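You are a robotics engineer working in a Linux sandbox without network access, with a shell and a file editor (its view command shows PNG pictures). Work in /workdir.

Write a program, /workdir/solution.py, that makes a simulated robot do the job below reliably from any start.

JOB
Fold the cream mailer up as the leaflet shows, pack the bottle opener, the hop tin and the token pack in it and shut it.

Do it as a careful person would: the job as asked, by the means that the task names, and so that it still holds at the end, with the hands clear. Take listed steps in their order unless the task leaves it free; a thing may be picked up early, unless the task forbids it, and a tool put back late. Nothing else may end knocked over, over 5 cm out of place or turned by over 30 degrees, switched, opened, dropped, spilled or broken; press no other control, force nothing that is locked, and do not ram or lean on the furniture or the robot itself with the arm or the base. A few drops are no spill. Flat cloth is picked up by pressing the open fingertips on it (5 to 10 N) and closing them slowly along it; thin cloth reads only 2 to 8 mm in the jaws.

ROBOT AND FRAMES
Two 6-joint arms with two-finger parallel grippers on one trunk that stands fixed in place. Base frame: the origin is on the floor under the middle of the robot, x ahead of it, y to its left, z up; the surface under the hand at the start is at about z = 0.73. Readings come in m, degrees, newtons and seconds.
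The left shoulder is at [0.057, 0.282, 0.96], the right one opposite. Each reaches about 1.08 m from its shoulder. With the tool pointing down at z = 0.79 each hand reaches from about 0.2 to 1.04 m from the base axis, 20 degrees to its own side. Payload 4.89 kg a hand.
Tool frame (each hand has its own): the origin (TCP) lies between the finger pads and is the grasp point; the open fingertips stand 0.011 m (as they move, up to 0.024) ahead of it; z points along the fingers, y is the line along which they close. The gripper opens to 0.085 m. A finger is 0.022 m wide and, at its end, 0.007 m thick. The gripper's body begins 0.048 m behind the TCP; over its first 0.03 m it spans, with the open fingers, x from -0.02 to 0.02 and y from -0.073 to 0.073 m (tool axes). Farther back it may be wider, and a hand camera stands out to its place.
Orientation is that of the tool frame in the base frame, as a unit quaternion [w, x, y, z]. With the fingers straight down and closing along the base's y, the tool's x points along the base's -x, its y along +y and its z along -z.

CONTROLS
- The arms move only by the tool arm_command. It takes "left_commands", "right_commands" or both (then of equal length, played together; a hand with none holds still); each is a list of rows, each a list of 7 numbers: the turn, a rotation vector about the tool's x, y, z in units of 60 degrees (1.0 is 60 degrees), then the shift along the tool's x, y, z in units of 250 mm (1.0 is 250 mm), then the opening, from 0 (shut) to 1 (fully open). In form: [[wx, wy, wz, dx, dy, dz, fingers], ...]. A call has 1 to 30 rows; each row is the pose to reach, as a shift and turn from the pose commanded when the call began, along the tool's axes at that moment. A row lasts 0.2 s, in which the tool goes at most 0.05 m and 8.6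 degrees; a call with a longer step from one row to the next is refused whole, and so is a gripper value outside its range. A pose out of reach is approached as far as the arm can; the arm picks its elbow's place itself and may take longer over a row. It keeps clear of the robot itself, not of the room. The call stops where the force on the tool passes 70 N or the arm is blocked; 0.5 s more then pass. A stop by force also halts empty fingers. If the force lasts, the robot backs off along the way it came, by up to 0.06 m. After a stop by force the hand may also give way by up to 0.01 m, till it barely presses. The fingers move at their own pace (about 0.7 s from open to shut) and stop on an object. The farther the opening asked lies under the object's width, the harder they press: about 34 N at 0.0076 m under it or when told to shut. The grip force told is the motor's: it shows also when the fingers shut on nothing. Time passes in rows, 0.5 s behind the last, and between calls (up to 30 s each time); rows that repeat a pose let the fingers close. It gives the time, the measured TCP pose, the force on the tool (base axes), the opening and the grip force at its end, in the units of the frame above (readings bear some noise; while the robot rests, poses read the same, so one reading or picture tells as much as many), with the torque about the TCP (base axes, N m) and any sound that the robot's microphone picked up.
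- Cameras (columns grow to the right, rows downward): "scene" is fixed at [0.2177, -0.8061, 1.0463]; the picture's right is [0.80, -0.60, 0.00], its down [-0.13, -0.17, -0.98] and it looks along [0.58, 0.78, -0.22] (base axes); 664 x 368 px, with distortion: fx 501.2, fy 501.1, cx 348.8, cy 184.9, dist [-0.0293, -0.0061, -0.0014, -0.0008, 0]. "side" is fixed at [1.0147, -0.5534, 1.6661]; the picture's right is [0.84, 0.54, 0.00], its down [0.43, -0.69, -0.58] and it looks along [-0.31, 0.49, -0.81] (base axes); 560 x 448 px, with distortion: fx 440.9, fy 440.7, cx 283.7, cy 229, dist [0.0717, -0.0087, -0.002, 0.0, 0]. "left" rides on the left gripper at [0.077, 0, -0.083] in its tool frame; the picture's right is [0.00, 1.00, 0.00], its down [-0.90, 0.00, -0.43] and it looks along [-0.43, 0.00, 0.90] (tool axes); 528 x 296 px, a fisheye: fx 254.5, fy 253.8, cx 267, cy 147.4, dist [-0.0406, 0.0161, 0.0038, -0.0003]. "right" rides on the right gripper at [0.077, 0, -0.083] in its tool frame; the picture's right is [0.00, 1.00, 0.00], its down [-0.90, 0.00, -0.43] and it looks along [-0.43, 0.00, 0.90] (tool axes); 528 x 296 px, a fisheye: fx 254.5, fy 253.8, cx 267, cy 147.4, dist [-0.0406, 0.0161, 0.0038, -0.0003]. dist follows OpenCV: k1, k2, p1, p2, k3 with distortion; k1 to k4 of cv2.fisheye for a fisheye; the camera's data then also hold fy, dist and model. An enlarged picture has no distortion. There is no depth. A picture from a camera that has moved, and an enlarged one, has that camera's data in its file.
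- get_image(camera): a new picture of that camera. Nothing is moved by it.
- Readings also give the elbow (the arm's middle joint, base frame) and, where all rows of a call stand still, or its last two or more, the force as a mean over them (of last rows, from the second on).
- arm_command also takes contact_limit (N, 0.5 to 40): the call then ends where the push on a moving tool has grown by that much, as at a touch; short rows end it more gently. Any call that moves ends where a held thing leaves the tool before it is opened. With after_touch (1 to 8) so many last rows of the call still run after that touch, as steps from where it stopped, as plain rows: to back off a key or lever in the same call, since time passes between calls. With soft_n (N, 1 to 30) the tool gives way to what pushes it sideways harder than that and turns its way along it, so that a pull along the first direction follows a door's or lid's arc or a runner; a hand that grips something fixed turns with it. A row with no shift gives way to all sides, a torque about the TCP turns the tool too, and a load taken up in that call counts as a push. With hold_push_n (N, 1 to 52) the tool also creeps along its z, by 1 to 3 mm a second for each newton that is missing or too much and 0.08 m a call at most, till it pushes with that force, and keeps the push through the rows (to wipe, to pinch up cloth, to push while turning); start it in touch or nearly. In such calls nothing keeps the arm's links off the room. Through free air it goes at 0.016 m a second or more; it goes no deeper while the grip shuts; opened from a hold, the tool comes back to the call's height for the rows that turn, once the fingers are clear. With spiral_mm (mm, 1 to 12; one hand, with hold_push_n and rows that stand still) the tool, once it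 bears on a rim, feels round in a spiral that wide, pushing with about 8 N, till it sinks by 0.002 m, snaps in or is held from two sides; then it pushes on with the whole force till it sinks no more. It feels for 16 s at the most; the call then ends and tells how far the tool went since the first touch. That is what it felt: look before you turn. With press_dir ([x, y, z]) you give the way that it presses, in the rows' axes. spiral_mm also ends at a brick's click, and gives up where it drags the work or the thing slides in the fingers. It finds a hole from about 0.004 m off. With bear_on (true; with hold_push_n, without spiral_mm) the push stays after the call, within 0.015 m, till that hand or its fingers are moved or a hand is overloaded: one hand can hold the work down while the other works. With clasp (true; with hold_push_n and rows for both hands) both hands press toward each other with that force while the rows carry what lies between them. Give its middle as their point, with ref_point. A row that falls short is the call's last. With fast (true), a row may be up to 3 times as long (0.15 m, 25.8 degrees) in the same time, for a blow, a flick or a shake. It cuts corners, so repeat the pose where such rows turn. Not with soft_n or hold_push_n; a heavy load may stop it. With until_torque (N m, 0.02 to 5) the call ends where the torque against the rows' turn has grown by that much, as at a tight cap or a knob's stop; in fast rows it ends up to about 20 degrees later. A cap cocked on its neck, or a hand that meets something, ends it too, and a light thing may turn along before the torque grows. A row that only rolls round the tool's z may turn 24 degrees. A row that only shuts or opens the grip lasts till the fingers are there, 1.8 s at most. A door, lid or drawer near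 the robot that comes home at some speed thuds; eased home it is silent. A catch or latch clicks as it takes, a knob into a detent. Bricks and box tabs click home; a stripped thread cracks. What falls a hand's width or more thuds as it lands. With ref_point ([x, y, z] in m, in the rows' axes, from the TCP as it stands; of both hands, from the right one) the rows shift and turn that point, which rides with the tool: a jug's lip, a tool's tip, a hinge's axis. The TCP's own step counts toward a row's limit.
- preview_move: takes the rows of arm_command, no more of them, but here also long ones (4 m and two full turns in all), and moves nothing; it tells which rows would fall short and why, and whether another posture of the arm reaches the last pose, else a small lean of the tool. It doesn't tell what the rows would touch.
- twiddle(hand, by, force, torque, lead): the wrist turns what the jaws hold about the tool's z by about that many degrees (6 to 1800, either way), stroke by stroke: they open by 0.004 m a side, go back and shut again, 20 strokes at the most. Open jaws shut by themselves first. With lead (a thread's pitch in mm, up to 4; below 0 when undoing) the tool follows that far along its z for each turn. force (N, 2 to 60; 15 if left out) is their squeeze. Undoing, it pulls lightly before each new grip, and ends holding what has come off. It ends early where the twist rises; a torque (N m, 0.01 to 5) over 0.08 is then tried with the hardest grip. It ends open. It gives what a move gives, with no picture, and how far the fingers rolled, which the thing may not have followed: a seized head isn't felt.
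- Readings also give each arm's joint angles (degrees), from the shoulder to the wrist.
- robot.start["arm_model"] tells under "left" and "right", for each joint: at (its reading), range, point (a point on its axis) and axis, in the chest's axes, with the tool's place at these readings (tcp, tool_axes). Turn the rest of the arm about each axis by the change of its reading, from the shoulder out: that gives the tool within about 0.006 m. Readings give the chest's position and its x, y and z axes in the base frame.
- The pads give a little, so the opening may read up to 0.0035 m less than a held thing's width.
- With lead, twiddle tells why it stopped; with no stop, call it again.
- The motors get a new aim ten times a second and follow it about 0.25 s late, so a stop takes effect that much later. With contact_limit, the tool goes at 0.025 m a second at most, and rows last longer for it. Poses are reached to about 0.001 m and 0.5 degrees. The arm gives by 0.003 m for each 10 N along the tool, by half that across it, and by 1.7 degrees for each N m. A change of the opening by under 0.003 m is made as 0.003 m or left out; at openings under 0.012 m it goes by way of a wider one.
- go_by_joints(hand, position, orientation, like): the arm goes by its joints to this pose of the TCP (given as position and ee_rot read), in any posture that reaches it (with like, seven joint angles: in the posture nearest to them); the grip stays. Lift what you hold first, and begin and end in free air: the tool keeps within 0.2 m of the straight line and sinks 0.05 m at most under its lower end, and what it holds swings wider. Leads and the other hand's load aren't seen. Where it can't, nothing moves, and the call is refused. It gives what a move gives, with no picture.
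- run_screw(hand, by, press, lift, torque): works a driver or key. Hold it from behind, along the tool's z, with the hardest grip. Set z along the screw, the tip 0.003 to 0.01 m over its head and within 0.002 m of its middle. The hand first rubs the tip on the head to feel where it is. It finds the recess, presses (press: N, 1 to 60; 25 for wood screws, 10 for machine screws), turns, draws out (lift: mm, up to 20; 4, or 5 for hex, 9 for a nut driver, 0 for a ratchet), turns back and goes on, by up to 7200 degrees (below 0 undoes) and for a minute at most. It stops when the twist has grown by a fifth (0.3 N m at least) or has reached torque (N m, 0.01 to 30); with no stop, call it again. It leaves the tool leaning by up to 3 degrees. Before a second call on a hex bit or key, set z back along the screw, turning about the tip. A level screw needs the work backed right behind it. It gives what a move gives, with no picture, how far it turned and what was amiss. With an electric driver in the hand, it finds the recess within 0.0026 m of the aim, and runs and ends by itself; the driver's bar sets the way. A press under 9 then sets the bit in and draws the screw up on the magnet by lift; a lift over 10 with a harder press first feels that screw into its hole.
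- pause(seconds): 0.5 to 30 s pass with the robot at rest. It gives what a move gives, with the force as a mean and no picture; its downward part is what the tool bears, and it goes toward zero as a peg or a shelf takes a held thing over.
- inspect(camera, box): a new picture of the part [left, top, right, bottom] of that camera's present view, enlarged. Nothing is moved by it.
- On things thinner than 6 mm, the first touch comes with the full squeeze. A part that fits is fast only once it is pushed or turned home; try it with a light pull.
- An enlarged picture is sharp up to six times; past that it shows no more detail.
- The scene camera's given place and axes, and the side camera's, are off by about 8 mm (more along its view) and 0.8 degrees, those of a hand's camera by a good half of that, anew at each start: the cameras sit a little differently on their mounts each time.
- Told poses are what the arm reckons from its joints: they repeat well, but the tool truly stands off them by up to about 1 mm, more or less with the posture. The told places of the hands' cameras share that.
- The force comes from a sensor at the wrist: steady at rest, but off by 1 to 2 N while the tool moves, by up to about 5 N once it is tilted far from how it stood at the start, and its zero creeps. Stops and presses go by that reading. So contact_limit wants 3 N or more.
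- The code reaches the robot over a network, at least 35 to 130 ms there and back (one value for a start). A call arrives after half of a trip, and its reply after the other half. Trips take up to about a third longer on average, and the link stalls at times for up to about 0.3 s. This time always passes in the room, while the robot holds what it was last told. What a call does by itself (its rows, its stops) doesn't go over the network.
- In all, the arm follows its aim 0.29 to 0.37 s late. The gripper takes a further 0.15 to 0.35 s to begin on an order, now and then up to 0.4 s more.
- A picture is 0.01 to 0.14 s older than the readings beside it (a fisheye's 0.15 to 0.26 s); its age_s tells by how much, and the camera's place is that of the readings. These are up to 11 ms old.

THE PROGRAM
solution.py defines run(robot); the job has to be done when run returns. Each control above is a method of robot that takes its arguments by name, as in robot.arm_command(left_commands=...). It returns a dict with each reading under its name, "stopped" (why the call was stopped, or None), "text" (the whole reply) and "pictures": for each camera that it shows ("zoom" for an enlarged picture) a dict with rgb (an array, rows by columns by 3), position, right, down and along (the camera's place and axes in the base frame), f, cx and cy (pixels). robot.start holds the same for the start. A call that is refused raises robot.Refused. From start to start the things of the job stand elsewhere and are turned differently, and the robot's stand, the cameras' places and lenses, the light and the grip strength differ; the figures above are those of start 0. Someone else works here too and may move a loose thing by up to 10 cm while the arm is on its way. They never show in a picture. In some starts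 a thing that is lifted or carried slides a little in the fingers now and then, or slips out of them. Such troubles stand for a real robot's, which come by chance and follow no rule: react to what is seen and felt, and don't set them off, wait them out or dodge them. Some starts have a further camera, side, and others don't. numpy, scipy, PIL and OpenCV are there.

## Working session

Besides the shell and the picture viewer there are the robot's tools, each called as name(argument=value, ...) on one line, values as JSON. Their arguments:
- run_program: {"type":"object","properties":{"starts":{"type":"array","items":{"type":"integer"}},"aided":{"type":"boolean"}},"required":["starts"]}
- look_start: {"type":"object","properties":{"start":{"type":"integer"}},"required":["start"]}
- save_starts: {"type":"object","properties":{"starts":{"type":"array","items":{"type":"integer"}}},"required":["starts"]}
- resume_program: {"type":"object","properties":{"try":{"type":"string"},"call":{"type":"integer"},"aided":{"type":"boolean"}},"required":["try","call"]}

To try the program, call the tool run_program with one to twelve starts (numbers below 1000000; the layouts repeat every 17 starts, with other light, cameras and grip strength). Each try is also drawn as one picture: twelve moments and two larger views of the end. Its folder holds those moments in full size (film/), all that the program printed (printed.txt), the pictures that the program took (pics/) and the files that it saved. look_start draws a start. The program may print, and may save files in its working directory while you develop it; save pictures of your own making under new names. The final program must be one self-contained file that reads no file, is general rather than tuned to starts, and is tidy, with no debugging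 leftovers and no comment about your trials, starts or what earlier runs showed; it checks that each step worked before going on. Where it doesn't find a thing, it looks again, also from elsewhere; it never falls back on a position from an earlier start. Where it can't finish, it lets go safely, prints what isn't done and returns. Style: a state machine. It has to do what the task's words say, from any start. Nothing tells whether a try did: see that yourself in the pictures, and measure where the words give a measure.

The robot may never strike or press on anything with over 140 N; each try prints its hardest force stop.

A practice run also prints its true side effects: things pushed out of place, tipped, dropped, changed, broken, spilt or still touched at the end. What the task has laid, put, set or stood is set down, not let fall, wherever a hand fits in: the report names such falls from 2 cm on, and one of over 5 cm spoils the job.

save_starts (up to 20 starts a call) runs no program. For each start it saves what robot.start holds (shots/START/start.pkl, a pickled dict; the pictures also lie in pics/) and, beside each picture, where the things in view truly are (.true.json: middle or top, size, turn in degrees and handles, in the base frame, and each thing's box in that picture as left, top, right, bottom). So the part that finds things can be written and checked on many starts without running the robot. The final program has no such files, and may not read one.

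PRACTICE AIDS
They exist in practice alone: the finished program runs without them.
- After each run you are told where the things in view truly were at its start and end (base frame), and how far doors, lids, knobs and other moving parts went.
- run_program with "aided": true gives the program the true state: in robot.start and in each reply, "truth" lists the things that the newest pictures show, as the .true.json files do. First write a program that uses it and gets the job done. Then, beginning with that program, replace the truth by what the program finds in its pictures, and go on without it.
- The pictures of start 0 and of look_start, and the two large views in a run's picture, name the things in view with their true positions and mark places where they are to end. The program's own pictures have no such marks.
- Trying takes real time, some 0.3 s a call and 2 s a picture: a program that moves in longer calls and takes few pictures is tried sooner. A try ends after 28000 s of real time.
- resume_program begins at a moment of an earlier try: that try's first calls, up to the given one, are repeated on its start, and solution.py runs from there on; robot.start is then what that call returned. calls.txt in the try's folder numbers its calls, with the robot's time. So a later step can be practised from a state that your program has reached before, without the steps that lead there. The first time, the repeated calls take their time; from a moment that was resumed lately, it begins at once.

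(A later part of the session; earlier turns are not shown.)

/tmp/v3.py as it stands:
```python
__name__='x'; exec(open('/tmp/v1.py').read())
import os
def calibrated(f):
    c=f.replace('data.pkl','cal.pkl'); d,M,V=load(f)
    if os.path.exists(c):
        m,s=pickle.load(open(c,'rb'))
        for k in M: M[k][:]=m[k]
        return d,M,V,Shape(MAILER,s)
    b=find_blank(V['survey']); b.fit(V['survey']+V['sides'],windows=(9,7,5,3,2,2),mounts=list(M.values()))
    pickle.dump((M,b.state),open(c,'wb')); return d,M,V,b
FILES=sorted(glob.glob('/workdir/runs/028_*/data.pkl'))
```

```bash
cd /workdir && cat src/f_job.py
```

```text
# ---------------------------------------------------------------------------------------------
# The job
# ---------------------------------------------------------------------------------------------

STANDING = 70
WING_RANGE = (87, 101)
SHUT = 87
TRIES = {'align_blank': 7, 'clear_away': 5, 'pack': 4, 'crease_wing': 4}


class Job:
    """A state machine: after each state the hands draw back and look, and what they see picks the next."""

    def __init__(self, robot):
        self.rig = Rig(robot)
        self.mailer = self.table = self.route = self.frame = None
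        self.items, self.packed = {}, {}
        self.latched = set()
        self.touched = []
        self.flap_creased = False
        self.tries = Counter()
        self.attempt = 0

    @property
    def folds(self):
        return self.mailer.state

    def run(self):
        while True:
            try:
                state, *arguments = step = self.next_state()
                if state is None:
                    print('The mailer is folded, packed and shut.')
                    return
                self.attempt = self.tries[step]
                self.tries[step] += 1
                if self.attempt >= TRIES.get(state.__name__, 3):
                    break
                state(*arguments)
            except Setback as setback:
                print(f'{state.__name__} {arguments}: {setback}')
                self.retreat()
            if not self.look():
                break
        print('Not done:', ', '.join(self.left_to_do()))

    def next_state(self):
        """The first step of the job that the last look does not show as done."""
        if self.mailer is None:
            return (self.survey,)
        folds = self.folds
        if folds['lid'] < 20:
            for name in ITEMS:
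                if name not in self.items and name not in self.packed:
                    return self.search_for, name
            if folds['F'] < 25:
                self.route = plan_route(self.table, self.mailer.frame, self.items.values())
            room = self.table.grid.distance(self.room_needed())
            for name, item in self.items.items():
                if (room[self.table.grid.covered(item.model.values(), [item.frame])] < 12).any():
                    return self.clear_away, name
            if folds['F'] < 25 and not self.aligned():
                return (self.align_blank,)
            if folds['F'] < STANDING:
                return (self.raise_front_wall,)
            if folds['B'] < STANDING:
                return (self.raise_back_wall,)
            for side in (-1, 1):
                if side not in self.latched and self.open_ears(side):
                    return self.fold_ears, side
            for side in (1, -1):
                if side not in self.latched:
                    return self.roll_side_wall, side
            for name in ITEMS:
                if name not in self.packed:
                    return self.pack, name
                if self.push_needed(name):
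                    return self.push_home, name
            if not self.flap_creased:
                return (self.crease_flap,)
            for side in (1, -1):
                if folds['w' + SIDE[side]] < WING_RANGE[0]:
                    return self.crease_wing, side
        return (self.shut_lid if folds['lid'] < SHUT else None,)

    def left_to_do(self):
        steps = ['folding the mailer'] * (len(self.latched) < 2)
        return steps + [f'packing the {name}' for name in ITEMS if name not in self.packed] + ['shutting the lid']

    def aligned(self):
        frame, goal = self.mailer.frame, self.route[-1]
        return abs(frame.x - goal.x) < 8 and abs(frame.y - goal.y) < 15 and abs(wrap(frame.yaw)) < 4

    def open_ears(self, side):
        return [wall for wall in 'FB' if self.folds['e' + wall + SIDE[side]] < STANDING]

    def room_needed(self):
        """The cells of the table that the card and the hands will still sweep."""
        frames = self.route if self.folds['F'] < 25 else [self.mailer.frame]
        grid = self.table.grid
        room = grid.covered(SIDE_ROOM if len(self.latched) < 2 else [], frames[-1:])
        if self.folds['B'] < STANDING:
            room |= grid.covered(MAILER.values(), frames) | grid.covered(LID_ROOM, frames[-1:])
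        return room

    # Moving and looking -------------------------------------------------------------------------

    def go(self, paths, **options):
        """Leads the hands along paths given in the mailer's frame."""
        return self.rig.move({hand: [self.frame(pose) for pose in path] for hand, path in paths.items()}, **options)

    def views_from(self, poses):
        self.rig.move({hand: [pose] * 3 for hand, pose in poses.items()})
        return self.rig.views(poses)

    def overview(self, shift=0):
        """Views of the near and the far part of the table."""
        return [view for x, y, ahead in ((470, 260, 0), (690, 300, 10))
                for view in self.views_from({hand: (np.array([x + shift, (y + shift) * hand, 1150]), aim(ahead), 0)
                                             for hand in HAND})]

    def expect(self, **folds):
        """Notes the folds that a state is about to work on, with the angles they should end at."""
        self.touched += folds
        self.folds.update(folds)

    def look(self):
        """Finds the mailer, its folds and the items again. Tells whether it could."""
        for attempt in range(3):
            if self.mailer is None:
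                return True
            flat = self.folds['F'] < STANDING
            x, y, _ = self.mailer.frame.point((40 * flat, 0, 0))
            stand = Frame(x - 25 * attempt, y, 0)
            try:
                views = self.views_from({hand: stand(looking(hand, 235 + 35 * flat + 60 * attempt)) for hand in HAND})
                self.mailer = track(self.mailer, views, self.touched)
            except Setback as setback:
                print('look:', setback)
                continue
            self.frame, self.touched = self.mailer.frame, []
            self.note_items(views)
            return True
        return False

    def note_items(self, views):
        """Follows the items on the table and in the box, as far as the views show them."""
        grid = self.table.grid
        for name in self.items:
            self.items[name] = find_item(name, views, grid, self.open_table(views)) or self.items[name]
        if len(self.latched) < 2 or self.folds['lid'] > 20:
            return
        grid = Grid(self.frame.origin[:2] - 150, self.frame.origin[:2] + 150, 3.0)
        inside = grid.covered([INTERIOR], [self.frame])
        for name in ITEMS:
            if name not in self.items:
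                item = find_item(name, views, grid, inside, CARD)
                if item:
                    self.packed[name] = item

    def open_table(self, views):
        """The cells of the table's top that neither the mailer nor anything else covers."""
        grid = self.table.grid
        points = self.frame.local(np.c_[grid.x.ravel(), grid.y.ravel(), np.full(grid.x.size, TABLE + 10)])
        hidden = np.all([self.mailer.hidden(points, view) for view in views], 0).reshape(grid.x.shape)
        return self.table.top & ~self.table.obstacles & ~hidden

    def retreat(self):
        """Sets down or lets go of what the hands hold, and draws them out of the work."""
        rig = self.rig
        try:
            if rig.load:
                hand, rig.load = rig.load, None
                if rig.gap(hand) > 10:
                    place, rot, opening = rig.aims[hand]
                    rig.move({hand: [(np.array([*place[:2], TABLE + 20]), rot, opening)]}, contact_limit=6)
            for hand in HAND:
                if rig.gap(hand) > max(1.5, rig.aims[hand][2] + 1):
                    rig.move({hand: [opened(rig.aims[hand], min(85, rig.gap(hand) + 14))]})
            paths = {}
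            for hand, (place, rot, opening) in rig.aims.items():
                back = place - 80 * rot[:, 2]
                paths[hand] = [(back, rot, opening)]
                if self.frame:
                    x, y, z = self.frame.local(back)
                    out = self.frame.point((x, hand * max(hand * y, 290), max(z, 170)))
                    paths[hand] += [(out, rot, opening)] * bool(x > 40 and self.folds['B'] > 20)
            rig.move(paths)
        except Setback as setback:
            print('retreat:', setback)

    # States: getting ready ----------------------------------------------------------------------

    def survey(self):
        """Finds the blank, the table and the items, and learns how the cameras sit."""
        cameras = self.rig.cameras = {hand: Camera() for hand in HAND}
        views = self.overview(35 * self.attempt)
        for view in views[:2]:
            view.learn_table_colour()
        blank = find_blank(views)
        x, y, _ = blank.frame.point((55, 0, 0))
        views += self.views_from({hand: (np.array([min(x, 720), y + 170 * hand, 1060]), aim(0, -12 * hand, 80 * hand), 0)
                                  for hand in HAND})
        blank.fit(views, windows=(9, 7, 5, 3, 2, 2), mounts=[camera.mount for camera in cameras.values()])
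        if min(blank.support(views[:2]), blank.support(views[-2:])) < 0.5:
            raise Setback('the flat mailer is not in sight')
        self.mailer, self.frame, self.table = blank, blank.frame, Table(views, blank)
        self.folds.update({name: 0.0 for name in MAILER if name != 'base'})
        for name in ITEMS:
            item = find_item(name, views, self.table.grid, self.open_table(views))
            if item:
                self.items[name] = item

    def search_for(self, name):
        views = self.overview(35 * self.attempt - 35)
        item = find_item(name, views, self.table.grid, self.open_table(views))
        if item is None:
            raise Setback('it is not in sight')
        self.items[name] = item

    def clear_away(self, name):
        """Moves an item that lies in the way of the folding to a free spot."""
        hand = self.hand_for(name)
        grip = self.pick_up(hand, name)
        item = self.items[name]
        others = [other for other in self.items.values() if other is not item]
        x, y = parking_place(self.table, self.room_needed(), item, others, hand, self.frame.y)
        there = shifted(grip, x - item.frame.x, y - item.frame.y)
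        del self.items[name]
        self.rig.move({hand: [shifted(grip, z=28), shifted(there, z=28), shifted(there, z=10)]}, step=35)
        self.set_down(hand, there, 20)
        item.state.update(x=x, y=y)
        self.items[name] = item
        self.spot(hand, name)

    def align_blank(self):
        """Slides and turns the flat blank toward the table's edge, one finger in a notch at each end."""
        frames, diagonal, end, roll = plan_stroke(self.table, self.route)
        if len(frames) < 2:
            raise Setback('the fingers cannot get at the blank')

        def fingers(places, gap, z):
            return {hand: [place(corner_finger(end * hand, diagonal, roll, gap, z)) for place in places] for hand in HAND}

        views = self.views_from({hand: path[0] for hand, path in fingers(frames[:1], 5, 110).items()})
        self.mailer = track(self.mailer, views, [])
        seen = self.mailer.frame
        if np.hypot(seen.x - frames[0].x, seen.y - frames[0].y) > 8 or abs(wrap(seen.yaw - frames[0].yaw)) > 3:
            raise Setback('the blank has been moved')
        self.rig.move(fingers([seen], 5, 12))
        self.rig.move(fingers([seen], 5, 0.5), contact_limit=5)
        if max(self.rig.position(hand)[2] for hand in HAND) - tip_reach(0) > TABLE + 2.6:
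            raise Setback('a finger came down on the card')
        self.rig.move(fingers([seen], 1.5, -0.3), step=6)
        self.rig.move(fingers(frames[1:] + frames[-1:], 1.5, -0.3))
        self.folds.update(x=frames[-1].x, y=frames[-1].y, yaw=frames[-1].yaw)
        self.rig.move({hand: fingers(frames[-1:], 4, 2)[hand] + fingers(frames[-1:], 4, 80)[hand] for hand in HAND})

    # States: folding ----------------------------------------------------------------------------

    def raise_front_wall(self):
        """Lifts the overhanging wall from below and bends it well past upright, so that it stays up."""
        seen = self.folds['F']
        self.expect(F=84)
        hold = touching((18, 10, CARD), EZ, aim(0, -28))
        angles = [a for a in (*range(0, 130, 10), 128, 135, 141, 146, 146) if a > seen - 15]
        start = front_wall_finger(angles[0])
        self.go({1: [shifted(hold, z=60), shifted(hold, z=3)], -1: [shifted(start, -10, 0, 90), shifted(start, -10)]})
        self.rig.bear_down(1, 22)
        self.go({-1: [shifted(start, z=-12)] + [front_wall_finger(a) for a in angles if a <= 30]}, step=10)
        self.go({-1: [front_wall_finger(a) for a in angles if a > 30]})
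        self.rig.wait(12)
        back = [pushing({'F': a}, 'F', -108, -30, aim(22, 20)) for a in (130, 110, 90, 70)]
        self.go({-1: back + [shifted(back[-1], -10, -40, 60)]})
        self.go({1: [shifted(hold, z=100)]})

    def raise_back_wall(self):
        """Tips the blank by its front wall to get a finger under the lid, then bends the back wall over."""
        front, seen = self.folds['F'], self.folds['B']
        self.expect(B=86)
        corner_hold = touching((-15, 170, CARD), EZ, aim(0, -30))
        if seen < 25:
            low = touching((260, -62, 2), EZ, UNDER_LID)
            middle_hold = touching((5, 0, CARD), EZ, aim(5, -28))
            self.go({-1: [shifted(aside(-1), 100), shifted(low, 0, -100, 120), shifted(low, 0, -100, 5)]})
            self.pinch(1, 25)
            self.go({1: [swung(pinching(1, front - 15, 0, 25), EX, -14, (0, 200, 0))]}, step=30, swing=5)
            self.go({-1: [low]}, step=25)
            self.go({1: [shifted(pinching(1, front - 5, 0, 25), z=1)], -1: [lid_lifter(11)]}, step=25, swing=5)
            self.go({1: [pinching(1, front - 5, 30, 25)]})
            self.go({1: [shifted(pinching(1, front, 30, 25), -10, 0, 60), shifted(middle_hold, z=75),
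                         shifted(middle_hold, z=8)]})
            self.rig.bear_down(1, 20)
            self.go({-1: [lid_lifter(a) for a in (*range(15, 91, 5), 80, 70, 60, 50, 40)]})
            self.go({1: [shifted(middle_hold, z=20), shifted(corner_hold, z=20), shifted(corner_hold, z=3)]})
        else:
            self.go({1: [shifted(corner_hold, -30, 30, 120), shifted(corner_hold, z=3)],
                     -1: [aside(-1), shifted(lid_lifter(seen - 12), y=-150), lid_lifter(seen - 12)]})
        self.rig.bear_down(1, 30)
        self.go({-1: [lid_lifter(a) for a in range(50, 101, 10) if a > seen - 12]
                 + [pushing({'B': a}, 'flap', 268, -66, UNDER_LID) for a in (112, 120, 126)]})
        steep = aim(-10, 15, 90)
        self.go({-1: [pushing({'B': 126}, 'lid', 190, -40, turn(EZ, 25) @ aim(0, 45, 90)),
                      pushing({'B': 126}, 'B', 110, -10, steep)]}, step=30)
        self.go({-1: [pushing({'B': a}, 'B', 110, -10, steep) for a in (134, 140, 145, 150, 154, 158, 160, 160)]})
        self.rig.wait(14)
        self.go({-1: [pushing({'B': a}, 'B', 110, -10, steep) for a in (135, 115)] + [tip_at((150, -10, 60), steep)]},
                step=30)
        self.go({-1: [tip_at((150, -270, 130), steep), aside(-1)], 1: [shifted(corner_hold, -20, 30, 130)]})

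    def pinch(self, hand, y, other=None):
        """Takes the front wall between the jaws, while the other hand may go along a path of its own."""
        front = self.folds['F']
        wide = pinching(hand, front, 42, y)
        self.go({hand: [shifted(wide, z=85), wide], **({-hand: other} if other else {})})
        self.go({hand: [opened(wide, 0)]})
        if not 1.5 < self.rig.gap(hand) < 5:
            raise Setback('the jaws missed the front wall')

    def hold_box(self, hand, other=None):
        """Holds the box by its front wall, square to the robot and well on the table."""
        self.pinch(hand, 45 * hand, other)
        self.frame = Frame(max(self.frame.x, self.table.edge + 115), self.frame.y, 0)
        self.folds.update(x=self.frame.x, yaw=0.0)
        self.go({hand: [pinching(hand, 88, 0, 45 * hand)]}, step=15, swing=4)

    def release_box(self, hand):
        self.go({hand: [pinching(hand, 88, 30, 45 * hand)]})
        self.go({hand: [shifted(pinching(hand, 88, 30, 45 * hand), z=85)]})

    def fold_ears(self, side):
        """Sweeps the ears of one side far into the box; they spring back to a right angle."""
        walls = self.open_ears(side)
        self.expect(**{'e' + wall + SIDE[side]: 84 for wall in walls})
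        self.hold_box(-side, [aside(side), shifted(ear_finger(side, 'F', 88, -25, 6), 0, 75 * side, 90)])
        for wall in walls:
            standing, start, deepest = (88, -20, 146) if wall == 'F' else (self.folds['B'], -58, 152)

            def finger(angle, gap=0):
                return ear_finger(side, wall, standing, angle, gap)

            sweep = (start / 2, 0, 15, 30, 50, 70, 90, 110, 125, 138, deepest, deepest)
            self.go({side: [shifted(finger(0, 6), y=75 * side), shifted(finger(start, 6), y=45 * side), finger(start, 6)]
                     + [finger(a) for a in sweep]})
            self.rig.wait(3 + 4 * self.attempt)
            self.go({side: [finger(a) for a in (130, 110, 90, 70)] + [shifted(finger(70), y=75 * side)]})
        self.go({side: [aside(side)]})
        self.release_box(-side)

    def roll_side_wall(self, side):
        """Raises a side, rolls its inner wall over the ears and presses the tabs into their slots."""
        holder, first = -side, not self.latched
        self.expect(**side_folds(side, 90, 85, 95))
        self.hold_box(holder, [aside(side)])
        if first:
            self.straighten_back_wall(side)
        low = touching((-10, 226 * side, 2), EZ, aim(0, -45 * side))
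        tipped = swung(pinching(holder, 80 if first else 88, 0, 45 * holder), EX, side * (6 if first else 7),
                       (0, holder * (200 if first else 103), 0))
        self.go({side: [shifted(low, 0, 45 * side, 110)]})
        self.go({side: [shifted(low, 0, 35 * side, 60), shifted(low, y=30 * side)], holder: [tipped]}, swing=6)
        self.go({side: [low]}, step=15)
        self.go({holder: [pinching(holder, 89, 0, 45 * holder)], side: [side_lifter(side, 17)]}, step=20, swing=4)
        self.go({side: [side_lifter(side, a) for a in (25, 35, 45)] + [side_pusher(side, a) for a in (55, 65, 75, 85, 90)]
                 + [side_pusher(side, 90, a) for a in (15, 30)]})
        self.go({side: [side_roller(side, rolled, lean, 60, y) for rolled, lean, y in (
            *[(30, 45, 213)] * 3, (45, 42, 213), (60, 38, 215), (75, 32, 218), (90, 25, 220), (102, 18, 222),
            (115, 12, 224))]})
        clicks = self.rig.clicks
        for rolled in (135, 150, 165, 180):
            self.go({side: [side_roller(side, rolled, 0)] * 2})
            if np.linalg.norm(self.rig.force(side)) > 30:
                raise Setback('the inner wall jams')
        grip = opened(side_roller(side, 180, 0), 0)
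        self.go({side: [grip]})
        for depth in (4, 8):
            self.go({side: [shifted(grip, z=-depth)] * 2})
        if self.rig.gap(side) > 11.5 or self.rig.clicks < clicks + 2:
            raise Setback('the tabs did not click home')
        self.latched.add(side)
        self.go({side: [shifted(grip, z=-2)]})
        self.go({side: [opened(grip, 30)]})
        top = touching((-10, 97 * side, 67), EZ, aim())
        self.go({side: [shifted(opened(grip, 30), z=70)] + [shifted(top, z=25)] * 5 + [shifted(top, z=2)]})
        self.go({side: [shifted(top, z=-2), shifted(top, z=-5), shifted(top, z=-5)]})
        self.go({side: [shifted(top, z=40), aside(side)]})
        self.release_box(holder)

    def straighten_back_wall(self, side):
        """Pushes the lid's wing till the back wall is upright, so that the ears clear the wall's top."""
        def finger(angle):
            return pushing({'B': angle}, 'w' + SIDE[side], 200, 130 * side, aim(-10, -45 * side))

        self.go({side: [shifted(finger(68), y=70 * side)] + [finger(a) for a in (68, 80, 86, 91, 91)]})
        self.go({side: [finger(80), shifted(finger(80), y=60 * side)]})

    # States: packing ----------------------------------------------------------------------------

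    def hand_for(self, name):
        return 1 if self.items[name].frame.y > self.mailer.frame.point((30, 0, 0))[1] else -1

    def grip_on(self, name):
        """The roll on the item that keeps the hand's camera nearest to the robot, and that grip."""
        item, packing = self.items[name], PACKING[name]
        if SYMMETRY[name] < 90:
            item.state['yaw'] = 0.0
        roll = min(packing.rolls, key=lambda roll: abs(wrap(roll - item.frame.yaw)))
        return roll, item.frame(packing.grip(roll))

    def spot(self, hand, name):
        """Looks at an item from right above; tells how far it lies from where it was thought to."""
        above = shifted(opened(self.grip_on(name)[1], 0), z=135)
        views = self.views_from({hand: above})
        known = self.items.pop(name).frame.origin[:2]
        item = find_item(name, views, Grid(known - 160, known + 160, 3.0))
        if item is None:
            raise Setback('it is no longer there')
        self.items[name] = item
        return np.linalg.norm(item.frame.origin[:2] - known)

    def pick_up(self, hand, name):
        """Shuts the jaws on an item on the table; returns the grip."""
        width = PACKING[name].width
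        if self.folds['B'] > 25:
            self.go({hand: [aside(hand)], -hand: [aside(-hand)]})
        if self.spot(hand, name) > 15:
            self.spot(hand, name)
        grip = opened(self.grip_on(name)[1], min(85, width + 28))
        self.rig.move({hand: [shifted(grip, z=100)] * 3 + [shifted(grip, z=22)]})
        if self.rig.move({hand: [grip]}, contact_limit=6):
            raise Setback('a finger came down on something')
        grip = opened(grip, width - 8)
        self.rig.move({hand: [grip]})
        self.rig.load = hand
        if abs(self.rig.gap(hand) - width) > 4.5:
            raise Setback('the jaws missed it')
        return grip

    def set_down(self, hand, grip, clearance):
        """Lowers what the hand holds till it touches, opens the jaws by the clearance and lifts them."""
        rig = self.rig
        if rig.gap(hand) < grip[2] + 3:
            raise Setback('it slipped out of the jaws')
        rig.move({hand: [shifted(grip, z=-1)]}, contact_limit=5)
        free = opened(rig.aims[hand], min(85, grip[2] + 8 + clearance))
        rig.load = None
        rig.move({hand: [free]})
        rig.move({hand: [shifted(free, *(-100 * free[1][:, 2]))]})

    def pack(self, name):
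        """Carries an item in front of the upright lid and sets it down in the box."""
        hand, packing = self.hand_for(name), PACKING[name]
        grip = self.pick_up(hand, name)
        roll = self.grip_on(name)[0] - packing.heading if name == 'bottle opener' else 0
        rot = aim(*packing.lean, wrap(roll))
        down = opened(tip_at((*packing.spot, CARD + 4 + 0.4 * max(packing.lean)), rot, packing.width), grip[2])
        beside = shifted(down, -45 - packing.spot[0], 270 * hand - packing.spot[1], 82)
        del self.items[name]
        self.rig.move({hand: [shifted(grip, z=28)]})
        self.go({hand: [(beside[0], DOWN, grip[2]), beside, shifted(down, -25, 0, 82), shifted(down, z=75),
                        shifted(down, z=24)]}, step=35)
        self.set_down(hand, self.frame(down), 6)
        self.go({hand: [shifted(aside(hand), y=-100 * hand)]})

    def push_needed(self, name):
        """How far a packed item is still to be pushed to leave room for the next."""
        if list(self.packed)[-1] != name:
            return 0
        x, y, _ = self.frame.local(self.packed[name].frame.origin)
        distance = {'bottle opener': 37 - x, 'token pack': y + 41}.get(name, 0)
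        return distance if distance > 3.5 else 0

    def push_home(self, name):
        """Pushes the opener back toward the lid, or the token pack toward the right wall."""
        item, distance = self.packed[name], self.push_needed(name)
        x, y, _ = self.frame.local(item.frame.origin)
        if name == 'bottle opener':
            hand, way = 1, EX
            start, end = (tip_at((x - 26.5 + travel, y - 10, CARD + 5), turn(EZ, -5.7) @ aim(lean), 62)
                          for travel, lean in ((-7, 0), (distance, 8)))
        else:
            hand, way = -1, -EY
            start, end = (touching((x, y + 37.5 - travel, CARD + 4), EY, aim()) for travel in (-8, distance))
        self.go({hand: [shifted(start, -15, 0, 110), shifted(start, z=90), shifted(start, z=22)], -hand: [aside(-hand)]})
        if self.go({hand: [start]}, contact_limit=6):
            raise Setback('a finger came down on something')
        self.go({hand: [end, end]}, step=8)
        self.go({hand: [shifted(end, *(-5 * way)), shifted(end, *(-5 * way - 110 * end[1][:, 2]))]})

    # States: shutting ---------------------------------------------------------------------------

    def crease_flap(self):
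        standing = self.folds['B'] + 0.7 * self.folds['lid']
        self.folds['flap'] = 41
        self.hold_box(-1, [aside(1), shifted(flap_grip(standing, 0, 45), 0, 90, 25)])
        self.go({1: [shifted(flap_grip(standing, 0, 45), 0, 70, 25), flap_grip(standing, 0, 45)]})
        self.go({1: [flap_grip(standing, 0, 0)]})
        if not 1.5 < self.rig.gap(1) < 5:
            raise Setback('the jaws missed the flap')
        self.go({1: [flap_grip(standing, a, 0) for a in (*np.linspace(8, 85, 11), *np.linspace(77, 47, 5))]})
        self.flap_creased = True
        self.go({1: [flap_grip(standing, 47, 20)]})
        self.go({1: [shifted(flap_grip(standing, 47, 20), 0, 130, 10), aside(1)]})
        self.release_box(-1)

    def crease_wing(self, side):
        """Squeezes a wing almost flat onto the lid; it springs back to a little over a right angle."""
        self.expect(**{'w' + SIDE[side]: 92})
        behind = wing_grip(side, 0, 48, 80, opening=60, gap=15)
        sweep = [wing_grip(side, angle, out, standing, lid, 60) for angle, out, standing, lid in (
            (0, 48, 85, 0), (12, 48, 91, 3), (28, 48, 92, 4), (45, 48, 92, 4), (60, 47, 92, 3), (75, 46, 91, 2),
            (90, 44, 89, 0), (105, 42, 87, 0), (120, 39, 86, 0), (132, 36, 86, 0))]
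        self.hold_box(-side, [aside(side), shifted(behind, -60, 80 * side, 30)])
        self.go({side: [shifted(behind, 0, 45 * side, 15), behind] + sweep})
        self.go({side: [wing_grip(side, a, 34, 86) for a in (142, 142, 152, 152, 163, 163)]})
        self.rig.wait(2 + 5 * self.attempt)
        self.go({side: sweep[-1:] * 3 + sweep[-2:4:-1] + [shifted(sweep[5], 0, 80 * side, 20), aside(side)]})
        self.release_box(-side)

    def shut_lid(self):
        """Brings the lid down with the flap tucked under it, the other hand backing the box, and presses it shut."""
        seen = self.folds['lid']
        self.expect(lid=91)
        self.folds['flap'] = 89
        backing = pushing({'B': 90}, 'B', 110, 75, aim(-14, -58), -1.5)
        over = astride_lid(0, 42, -10, 48, 75)
        self.go({1: [aside(1), shifted(backing, 25, 170, 60), shifted(backing, 20, 0, 5)],
                 -1: [shifted(over, -20, -200, 50)]})
        self.go({1: [backing] * 2}, step=10)
        if seen < 75:
            self.go({-1: [shifted(over, z=35), over]})
            self.go({-1: [astride_lid(*stage, 75) for stage in (
                (4, 55, -10, 48), (12, 66, -10, 48), (22, 74, -8, 47), (32, 82, -4, 46), (32, 82, -4, 46))]}, step=15)
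            for stage in ((42, 90, 2, 44), (48, 100, 10, 41), (53, 110, 17, 39), (58, 118, 22, 37),
                          (63, 116, 24, 37), (68, 112, 25, 37)):
                self.go({-1: [astride_lid(*stage)] * 2}, step=15)
                self.check_lid_yields()
            self.go({-1: [on_lid(69, 20)] * 2})
            for lid, lean in ((74, 15), (80, 10), (85, 5), (89, 3)):
                self.go({-1: [on_lid(lid, lean)]}, step=8)
                self.check_lid_yields()
            self.go({-1: [shifted(on_lid(89, 3), z=40)]})
        presses = [pushing({'B': 90, 'lid': a}, 'lid', 228, 0, aim(10)) for a in (70, 78, 84, 88, 90, 92, 92)]
        self.go({-1: [shifted(presses[0], z=10)] * 3 + presses})
        self.rig.wait(3)
        self.go({-1: [shifted(presses[-1], z=100)],
                 1: [shifted(backing, 20, 0, 10), shifted(backing, 20, 170, 100), aside(1)]})

    def check_lid_yields(self):
        if np.linalg.norm(self.rig.force(-1)) > 18:
            raise Setback('the lid meets something')


def run(robot):
    Job(robot).run()
```

```bash
cd /workdir && cat dev/hooks.py build.py dev/dry.py; ls runs | tail -20; ls runs/029_* | head -80
```

```text
# ======================= dev hooks
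import os, sys, time, pickle, builtins, traceback
np.set_printoptions(precision=1, suppress=True, linewidth=200)
_LOG = sys.stdout if os.path.exists('mk.sh') else open('log.txt', 'w')
def log(*a): builtins.print(*a, file=_LOG, flush=True)
def print(*a): log('## ', *a); builtins.print(*a) if _LOG is not sys.stdout else None
TN = {'front wall': 'F', 'back wall': 'B', 'lid': 'lid', 'tuck flap': 'flap'}
for _s, _k in (('left', 'L'), ('right', 'R')):
    TN.update({_s + ' front ear': 'eF' + _k, _s + ' back ear': 'eB' + _k, _s + ' outer wall': 'o' + _k, _s + ' wall top': 't' + _k, _s + ' inner wall': 'i' + _k, _s + ' lid wing': 'w' + _k})
class DEV: T = {}; n = 0; old = {}; looks = 0; trust = True; stop = None; job = None
def take(r):
    for t in r.get('truth', []): DEV.T[t['name'].replace('cream mailer ', '')] = dict(t, n=DEV.n)
def angles(): return {v: DEV.T[k]['now'] for k, v in TN.items() if k in DEV.T}
def true_state():
    if 'cream mailer' not in DEV.T: return None
    t = DEV.T['cream mailer']; c = np.array(t['centre']) * 1000
    return dict(angles(), x=c[0] + .5, y=c[1] + .5, yaw=wrap(t['yaw'] + 90))
_call = Rig.call
def call(self, control, **a):
    DEV.n += 1; r = _call(self, control, **a); take(r)
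    if control == 'get_image': return r
    f = sys._getframe(1)
    while f.f_code.co_name in ('move', 'go', 'wait', 'bear_down', 'views_from', '<listcomp>', '<dictcomp>'): f = f.f_back
    A = angles(); ch = ' '.join('%s=%.0f' % (k, v) for k, v in A.items() if abs(v - DEV.old.get(k, 0)) >= 1.5)
    DEV.old = {k: (v if abs(v - DEV.old.get(k, 0)) >= 1.5 else DEV.old.get(k, 0)) for k, v in A.items()}
    t = DEV.T.get('cream mailer'); box = '%d,%d,%d,%d t%d' % (*np.array(t['centre']) * 1000 - (0, 0, 730), wrap(t['yaw'] + 90), t['tilt']) if t else ''
    extra = ' '.join(str(r[k])[:130] for k in r if k != 'text' and r[k] and ('reach' in k or k in ('heard', 'stopped'))) if True else ''
    log('%d t%.0f %s:%d | %s | %s | L%d,%d,%d R%d,%d,%d o%.1f/%.1f %s' % (DEV.n, r['clock'], f.f_code.co_name, f.f_lineno, ch, box, *self.force(1), *self.force(-1), self.gap(1), self.gap(-1), extra))
    return r
Rig.call = call
def dump(tag, views, **more):
    DEV.looks += 1
    pickle.dump(dict(more, n=DEV.n, T=dict(DEV.T), truth=true_state(), views=[(v.lens, v.mount.copy(), v.camera.table) for v in views]), open('v%03d_%s.pkl' % (DEV.n, tag), 'wb'))
_track = track
def track(mailer, views, touched, *rest):
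    dump('track', views, prior=dict(mailer.state), touched=list(touched)); tr = true_state(); t0 = time.process_time()
    try: sh = _track(mailer, views, touched, *rest)
    except Setback:
        log('TRACK FAILED')
        if not (tr and DEV.trust): raise
        return Shape(MAILER, {**mailer.state, **tr})
    txt = 'TRACK %.2f (%.1fs) ' % (sh.support(views), time.process_time() - t0)
    if not tr: log(txt, ' '.join('%s=%.1f' % kv for kv in sh.state.items() if abs(kv[1]) > .5)); return sh
    e = {k: wrap(sh.state[k] - v) if k not in 'xy' else sh.state[k] - v for k, v in tr.items()}
    log(txt, 'err %.1f %.1f %.1f' % (e['x'], e['y'], e['yaw']), ' '.join('%s=%.0f%+.0f' % (k, tr[k], v) for k, v in e.items() if k in MAILER and (abs(v) > 2.5 or k in touched)))
    if DEV.trust:
        bad = [k for k, v in e.items() if abs(v) > (4 if k in MAILER else 3 if k != 'yaw' else 2)]
        if bad: log('   OVERRIDE', bad); sh.state.update({k: tr[k] for k in bad})
    return sh
_find_item = find_item
def find_item(name, views, grid, allowed=True, floor=0.0):
    it = _find_item(name, views, grid, allowed, floor); t = DEV.T.get(name)
    if grid.cell < 4: dump('item_' + name.split()[-1], views, name=name, grid=(grid.low, grid.cell, grid.x.shape), allowed=allowed, floor=floor)
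    if it is None:
        if grid.cell < 4 or len(views) > 2: log('   item', name, 'None')
    elif t:
        e = np.array([it.state['x'] - t['centre'][0] * 1000 - .5, it.state['y'] - t['centre'][1] * 1000 - .5, wrap(it.state['yaw'] - t['yaw'], SYMMETRY[name]) * (name != 'hop tin')])
        if grid.cell < 4 or len(views) > 2 or np.abs(e).max() > 5: log('   item', name, 'err', e, '%.2f' % it.score[0], it.score[1], DEV.job.frame.local(np.array(t['centre']) * 1000) if floor else '', 'yaw %d tilt %d' % (wrap(t['yaw'] - DEV.job.frame.yaw), t['tilt']) if floor else '')
    else: log('   item', name, '%.0f %.0f %.0f' % (it.state['x'], it.state['y'], it.state['yaw']), '%.2f' % it.score[0], it.score[1], DEV.job.frame.local(it.frame.origin) if floor else '')
    return it
_Table = Table
def Table(views, blank):
    dump('survey', views, prior=dict(blank.state)); t = _Table(views, blank)
    log('TABLE', t.edge, t.right, t.left, 'mounts', views[0].mount, views[1].mount, 'support %.2f' % blank.support(views)); return t
class Stop(Exception): pass
_next = Job.next_state
def next_state(self):
    keep = {k: v for k, v in vars(self).items() if k not in ('rig', 'tries', 'table', 'mailer', 'items', 'packed', 'route', 'frame')}
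    if self.mailer: pickle.dump(dict(keep=keep, table=vars(self.table) | {'grid': None}, mailer=self.mailer.state, items={k: v.state for k, v in self.items.items()}, packed={k: v.state for k, v in self.packed.items()}, cams={h: vars(c) for h, c in self.rig.cameras.items()}, aims=self.rig.aims), open('s%03d.pkl' % DEV.n, 'wb'))
    step = _next(self); name = step[0].__name__ if step[0] else None
    log('=== %d %s %s' % (DEV.n, name, step[1:]))
    if name is not None and name == DEV.stop: raise Stop
    return step
Job.next_state = next_state
def restore(job, d):
    vars(job).update(d['keep']); job.table = _Table.__new__(_Table); vars(job.table).update(d['table']); job.table.grid = Grid()
    job.mailer = Shape(MAILER, d['mailer']); job.frame = job.mailer.frame
    job.items = {k: Shape(ITEMS[k], v) for k, v in d['items'].items()}; job.packed = {k: Shape(ITEMS[k], v) for k, v in d['packed'].items()}
    for h, c in d['cams'].items(): vars(job.rig.cameras[h]).update(c)
    job.rig.aims = d['aims']; job.rig.adrift = set()
SAVED = None
def run(robot):
    take(robot.start); job = DEV.job = Job(robot)
    if SAVED:
        import base64, zlib; DEV.n = SAVED[0]; restore(job, pickle.loads(zlib.decompress(base64.b64decode(SAVED[1]))))
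    try: job.run()
    except Stop: pass
    except Exception: log(traceback.format_exc()); raise
    log('END', ' '.join('%s=%.0f' % kv for kv in angles().items()))
"""build.py final | dev [stop=NAME] [from=runs/X/sNNN.pkl] [notrust] [extra=file]"""
import sys,glob,re,base64,zlib,py_compile
src=''.join(open(f).read() for f in sorted(glob.glob('/workdir/src/*.py')))
opt=dict(a.split('=') if '=' in a else (a,1) for a in sys.argv[1:])
if 'final' in opt: src=''.join(l for l in src.splitlines(True) if not l.rstrip().endswith('# dev'))
else:
    src+=open('/workdir/dev/hooks.py').read()
    if 'stop' in opt: src+='DEV.stop=%r\n'%opt['stop']
    if 'notrust' in opt: src+='DEV.trust=False\n'
    if 'from' in opt: src+='SAVED=(%d,%r)\n'%(int(re.search(r's(\d+).pkl',opt['from']).group(1)),base64.b64encode(zlib.compress(open(opt['from'],'rb').read())).decode())
    if 'extra' in opt: src+=open(opt['extra']).read()
out=opt.get('out','/workdir/solution.py'); open(out,'w').write(src); py_compile.compile(out,doraise=True)
"""dry run with a fake robot: python3 dev/dry.py [layoutfile index] ; reports clearances"""
import sys,glob,pickle
S={}; exec(open('/workdir/dev/sim.py').read().split('_c={}')[0],S)
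exec(open('/tmp/v3.py').read())
idx=int(sys.argv[1]); d,M,V,blank=calibrated(FILES[idx]); views0=V['survey']+V['sides']; tb=Table(views0,blank)
items0={n:find_item(n,views0,tb.grid,tb.top&~tb.obstacles) for n in ITEMS}
exec(compile(''.join(open(f).read() for f in sorted(glob.glob('/workdir/src/*.py'))),'sol','exec'))
from scipy.spatial import cKDTree
class Fake:
    class Refused(Exception): pass
    def __init__(s): s.p={h:(np.array([600,280.*h,1050]),DOWN,85) for h in HAND}; s.t=0; s.rows=[]; s.g={1:85,-1:85}; s.start=s.rep()
    def rep(s,**k):
        r=dict(stopped=None,text='',clock=s.t,**k)
        for h,n in HAND.items(): p,R,w=s.p[h]; r.update({n+'_position':p/1000,n+'_ee_rot':np.roll(Rotation.from_matrix(R).as_quat(),1),n+'_contact_force':[0,0,0],n+'_opening':s.g[h]/1000})
        return r
    def pause(s,seconds): s.t+=seconds; return s.rep()
    def arm_command(s,**a):
        f=sys._getframe(1)
        while f.f_code.co_name in('call','move','go','wait','bear_down','views_from'): f=f.f_back
        fn=f.f_code.co_name; p0=dict(s.p); n=max(len(a.get(k+'_commands',[])) for k in HAND.values()); assert 1<=n<=30
        for i in range(n):
            for h,k in HAND.items():
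                if k+'_commands' in a:
                    r=np.array(a[k+'_commands'][i]); new=(p0[h][0]+p0[h][1]@r[3:6]*250,p0[h][1]@turn(r[:3],60),r[6]*85); assert 0<=r[6]<=1,(fn,r)
                    assert np.linalg.norm(new[0]-s.p[h][0])<50 and np.linalg.norm(rotation_vector(s.p[h][1],new[1]))<8.6
                    if new[2]!=s.p[h][2]: s.g[h]=max(new[2],{'pinch':3,'crease_flap':3,'roll_side_wall':9.2}.get(fn,0)) if fn!='pick_up' or new[2]>s.p[h][2] or new[2]==0 else new[2]+8
                    s.p[h]=new
            s.rows.append((fn,f.f_lineno,dict(s.p),job.frame,dict(BEFORE),dict(job.folds) if job.mailer else {}))
        s.t+=n*.2+.6; return s.rep(heard='click, click' if fn=='roll_side_wall' else None)
BEFORE={}
Rig.views=lambda s,h=HAND: views0[:len(h)]
def track(m,v,t): return Shape(MAILER,m.state)
def survey(s): s.overview(); s.mailer=Shape(MAILER,blank.state); s.frame=s.mailer.frame; s.table=tb; s.folds.update({n:0. for n in MAILER if n!='base'}); s.items=dict(items0)
Job.survey=survey; Job.note_items=lambda s,v: None
def find_item(n,*a): return items0[n]
_pack=Job.pack
def pack(s,n):
    _pack(s,n); P=PACKING[n]; x,y,_=s.frame.point((*(P.spot-P.along*turn(EZ,P.heading)[:2,0]),0)); s.packed[n]=Shape(ITEMS[n],dict(x=x,y=y,yaw=P.heading))
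Job.pack=pack; _push=Job.push_home
def push_home(s,n):
    k=s.push_needed(n); _push(s,n); s.packed[n].state['x' if n[0]=='b' else 'y']+=k if n[0]=='b' else -k
Job.push_home=push_home; _n=Job.next_state
def ns(s):
    BEFORE.update(s.folds if s.mailer else {}); r=_n(s); print('%.0f'%rob.t,r[0] and r[0].__name__,r[1:],end='; '); return r
Job.next_state=ns
rob=Fake(); job=Job(rob); job.run()
import itertools
q={h:None for h in HAND}; last={}
for (fn,ln),grp in itertools.groupby(rob.rows,lambda r:r[:2]):
    best={}
    for _,_,P,F,A0,A1 in grp:
        G={}
        for h,(p,R,w) in P.items():
            pts,lab=S['gripper'](w); G[h]=pts@R.T+p
            if h in last and last[h] is P[h]: continue
            last[h]=P[h]; q[h],ok=S['ik'](HAND[h],p,R,q[h]); arm=S['armpts'](HAND[h],q[h])
            def note(k,v): best[k]=min(best.get(k,1e9),v)
            if not ok: note(HAND[h][0]+'NOIK',0)
            if abs(q[h][5])>165: note(HAND[h][0]+'wrist',0)
            if G[h][:,0].min()<215: note(HAND[h][0]+'body',G[h][:,0].min())
            if arm[-25:,0].min()<235: note(HAND[h][0]+'wristx',arm[-25:,0].min())
            if F is None or len(sys.argv)<3: continue
            L=F.local(G[h])
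            if L[lab!='pad',2].min()<3: note(HAND[h][0]+'table',L[lab!='pad',2].min())
            for nm,(dd,j) in S['pandist'](L,A0).items():
                d1=S['pandist'](L[max(0,j-1):j+2],A1)[nm][0]
                if dd<5 and d1<5: note('%s:%s/%s'%(HAND[h][0],lab[j],nm),dd)
        dd=cKDTree(G[1][::3]).query(G[-1][::3],distance_upper_bound=25)[0].min()
        if dd<25: best['HH']=min(best.get('HH',99),dd)
    if best: print(fn,ln,' '.join('%s=%.0f'%kv for kv in best.items()))
024_start18
025_start18
026_start18
027_start18
028_start0
028_start10
028_start12
028_start2
028_start3
028_start4
028_start8
028_start9
029_start170
029_start172
029_start174
029_start179
029_start180
029_start183
029_start185
029_start186
runs/029_start170:
calls.txt
film
film.png
log.txt
pics
printed.txt
s012.pkl
s026.pkl
s040.pkl
s050.pkl
s061.pkl
s072.pkl
s083.pkl
s094.pkl
s105.pkl
s115.pkl
s136.pkl
s151.pkl
s166.pkl
s195.pkl
s217.pkl
s239.pkl
s261.pkl
solution.py
v009_survey.pkl
v012_track.pkl
v014_item_tin.pkl
v023_item_tin.pkl
v026_track.pkl
v028_item_opener.pkl
v037_item_opener.pkl
v040_track.pkl
v042_item_tin.pkl
v050_track.pkl
v053_track.pkl
v061_track.pkl
v064_track.pkl
v072_track.pkl
v075_track.pkl
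v083_track.pkl
v086_track.pkl
v094_track.pkl
v097_track.pkl
v105_track.pkl
v115_track.pkl
v136_track.pkl
v151_track.pkl
v166_track.pkl
v195_track.pkl
v217_track.pkl
v239_track.pkl
v261_track.pkl

runs/029_start172:
calls.txt
film
film.png
log.txt
pics
printed.txt
s012.pkl
s022.pkl
s027.pkl
s032.pkl
s037.pkl
s042.pkl
s047.pkl
solution.py
v009_survey.pkl
v012_track.pkl
v014_item_opener.pkl
v022_track.pkl
v027_track.pkl
v032_track.pkl
v037_track.pkl
v042_track.pkl
v047_track.pkl

runs/029_start174:
```

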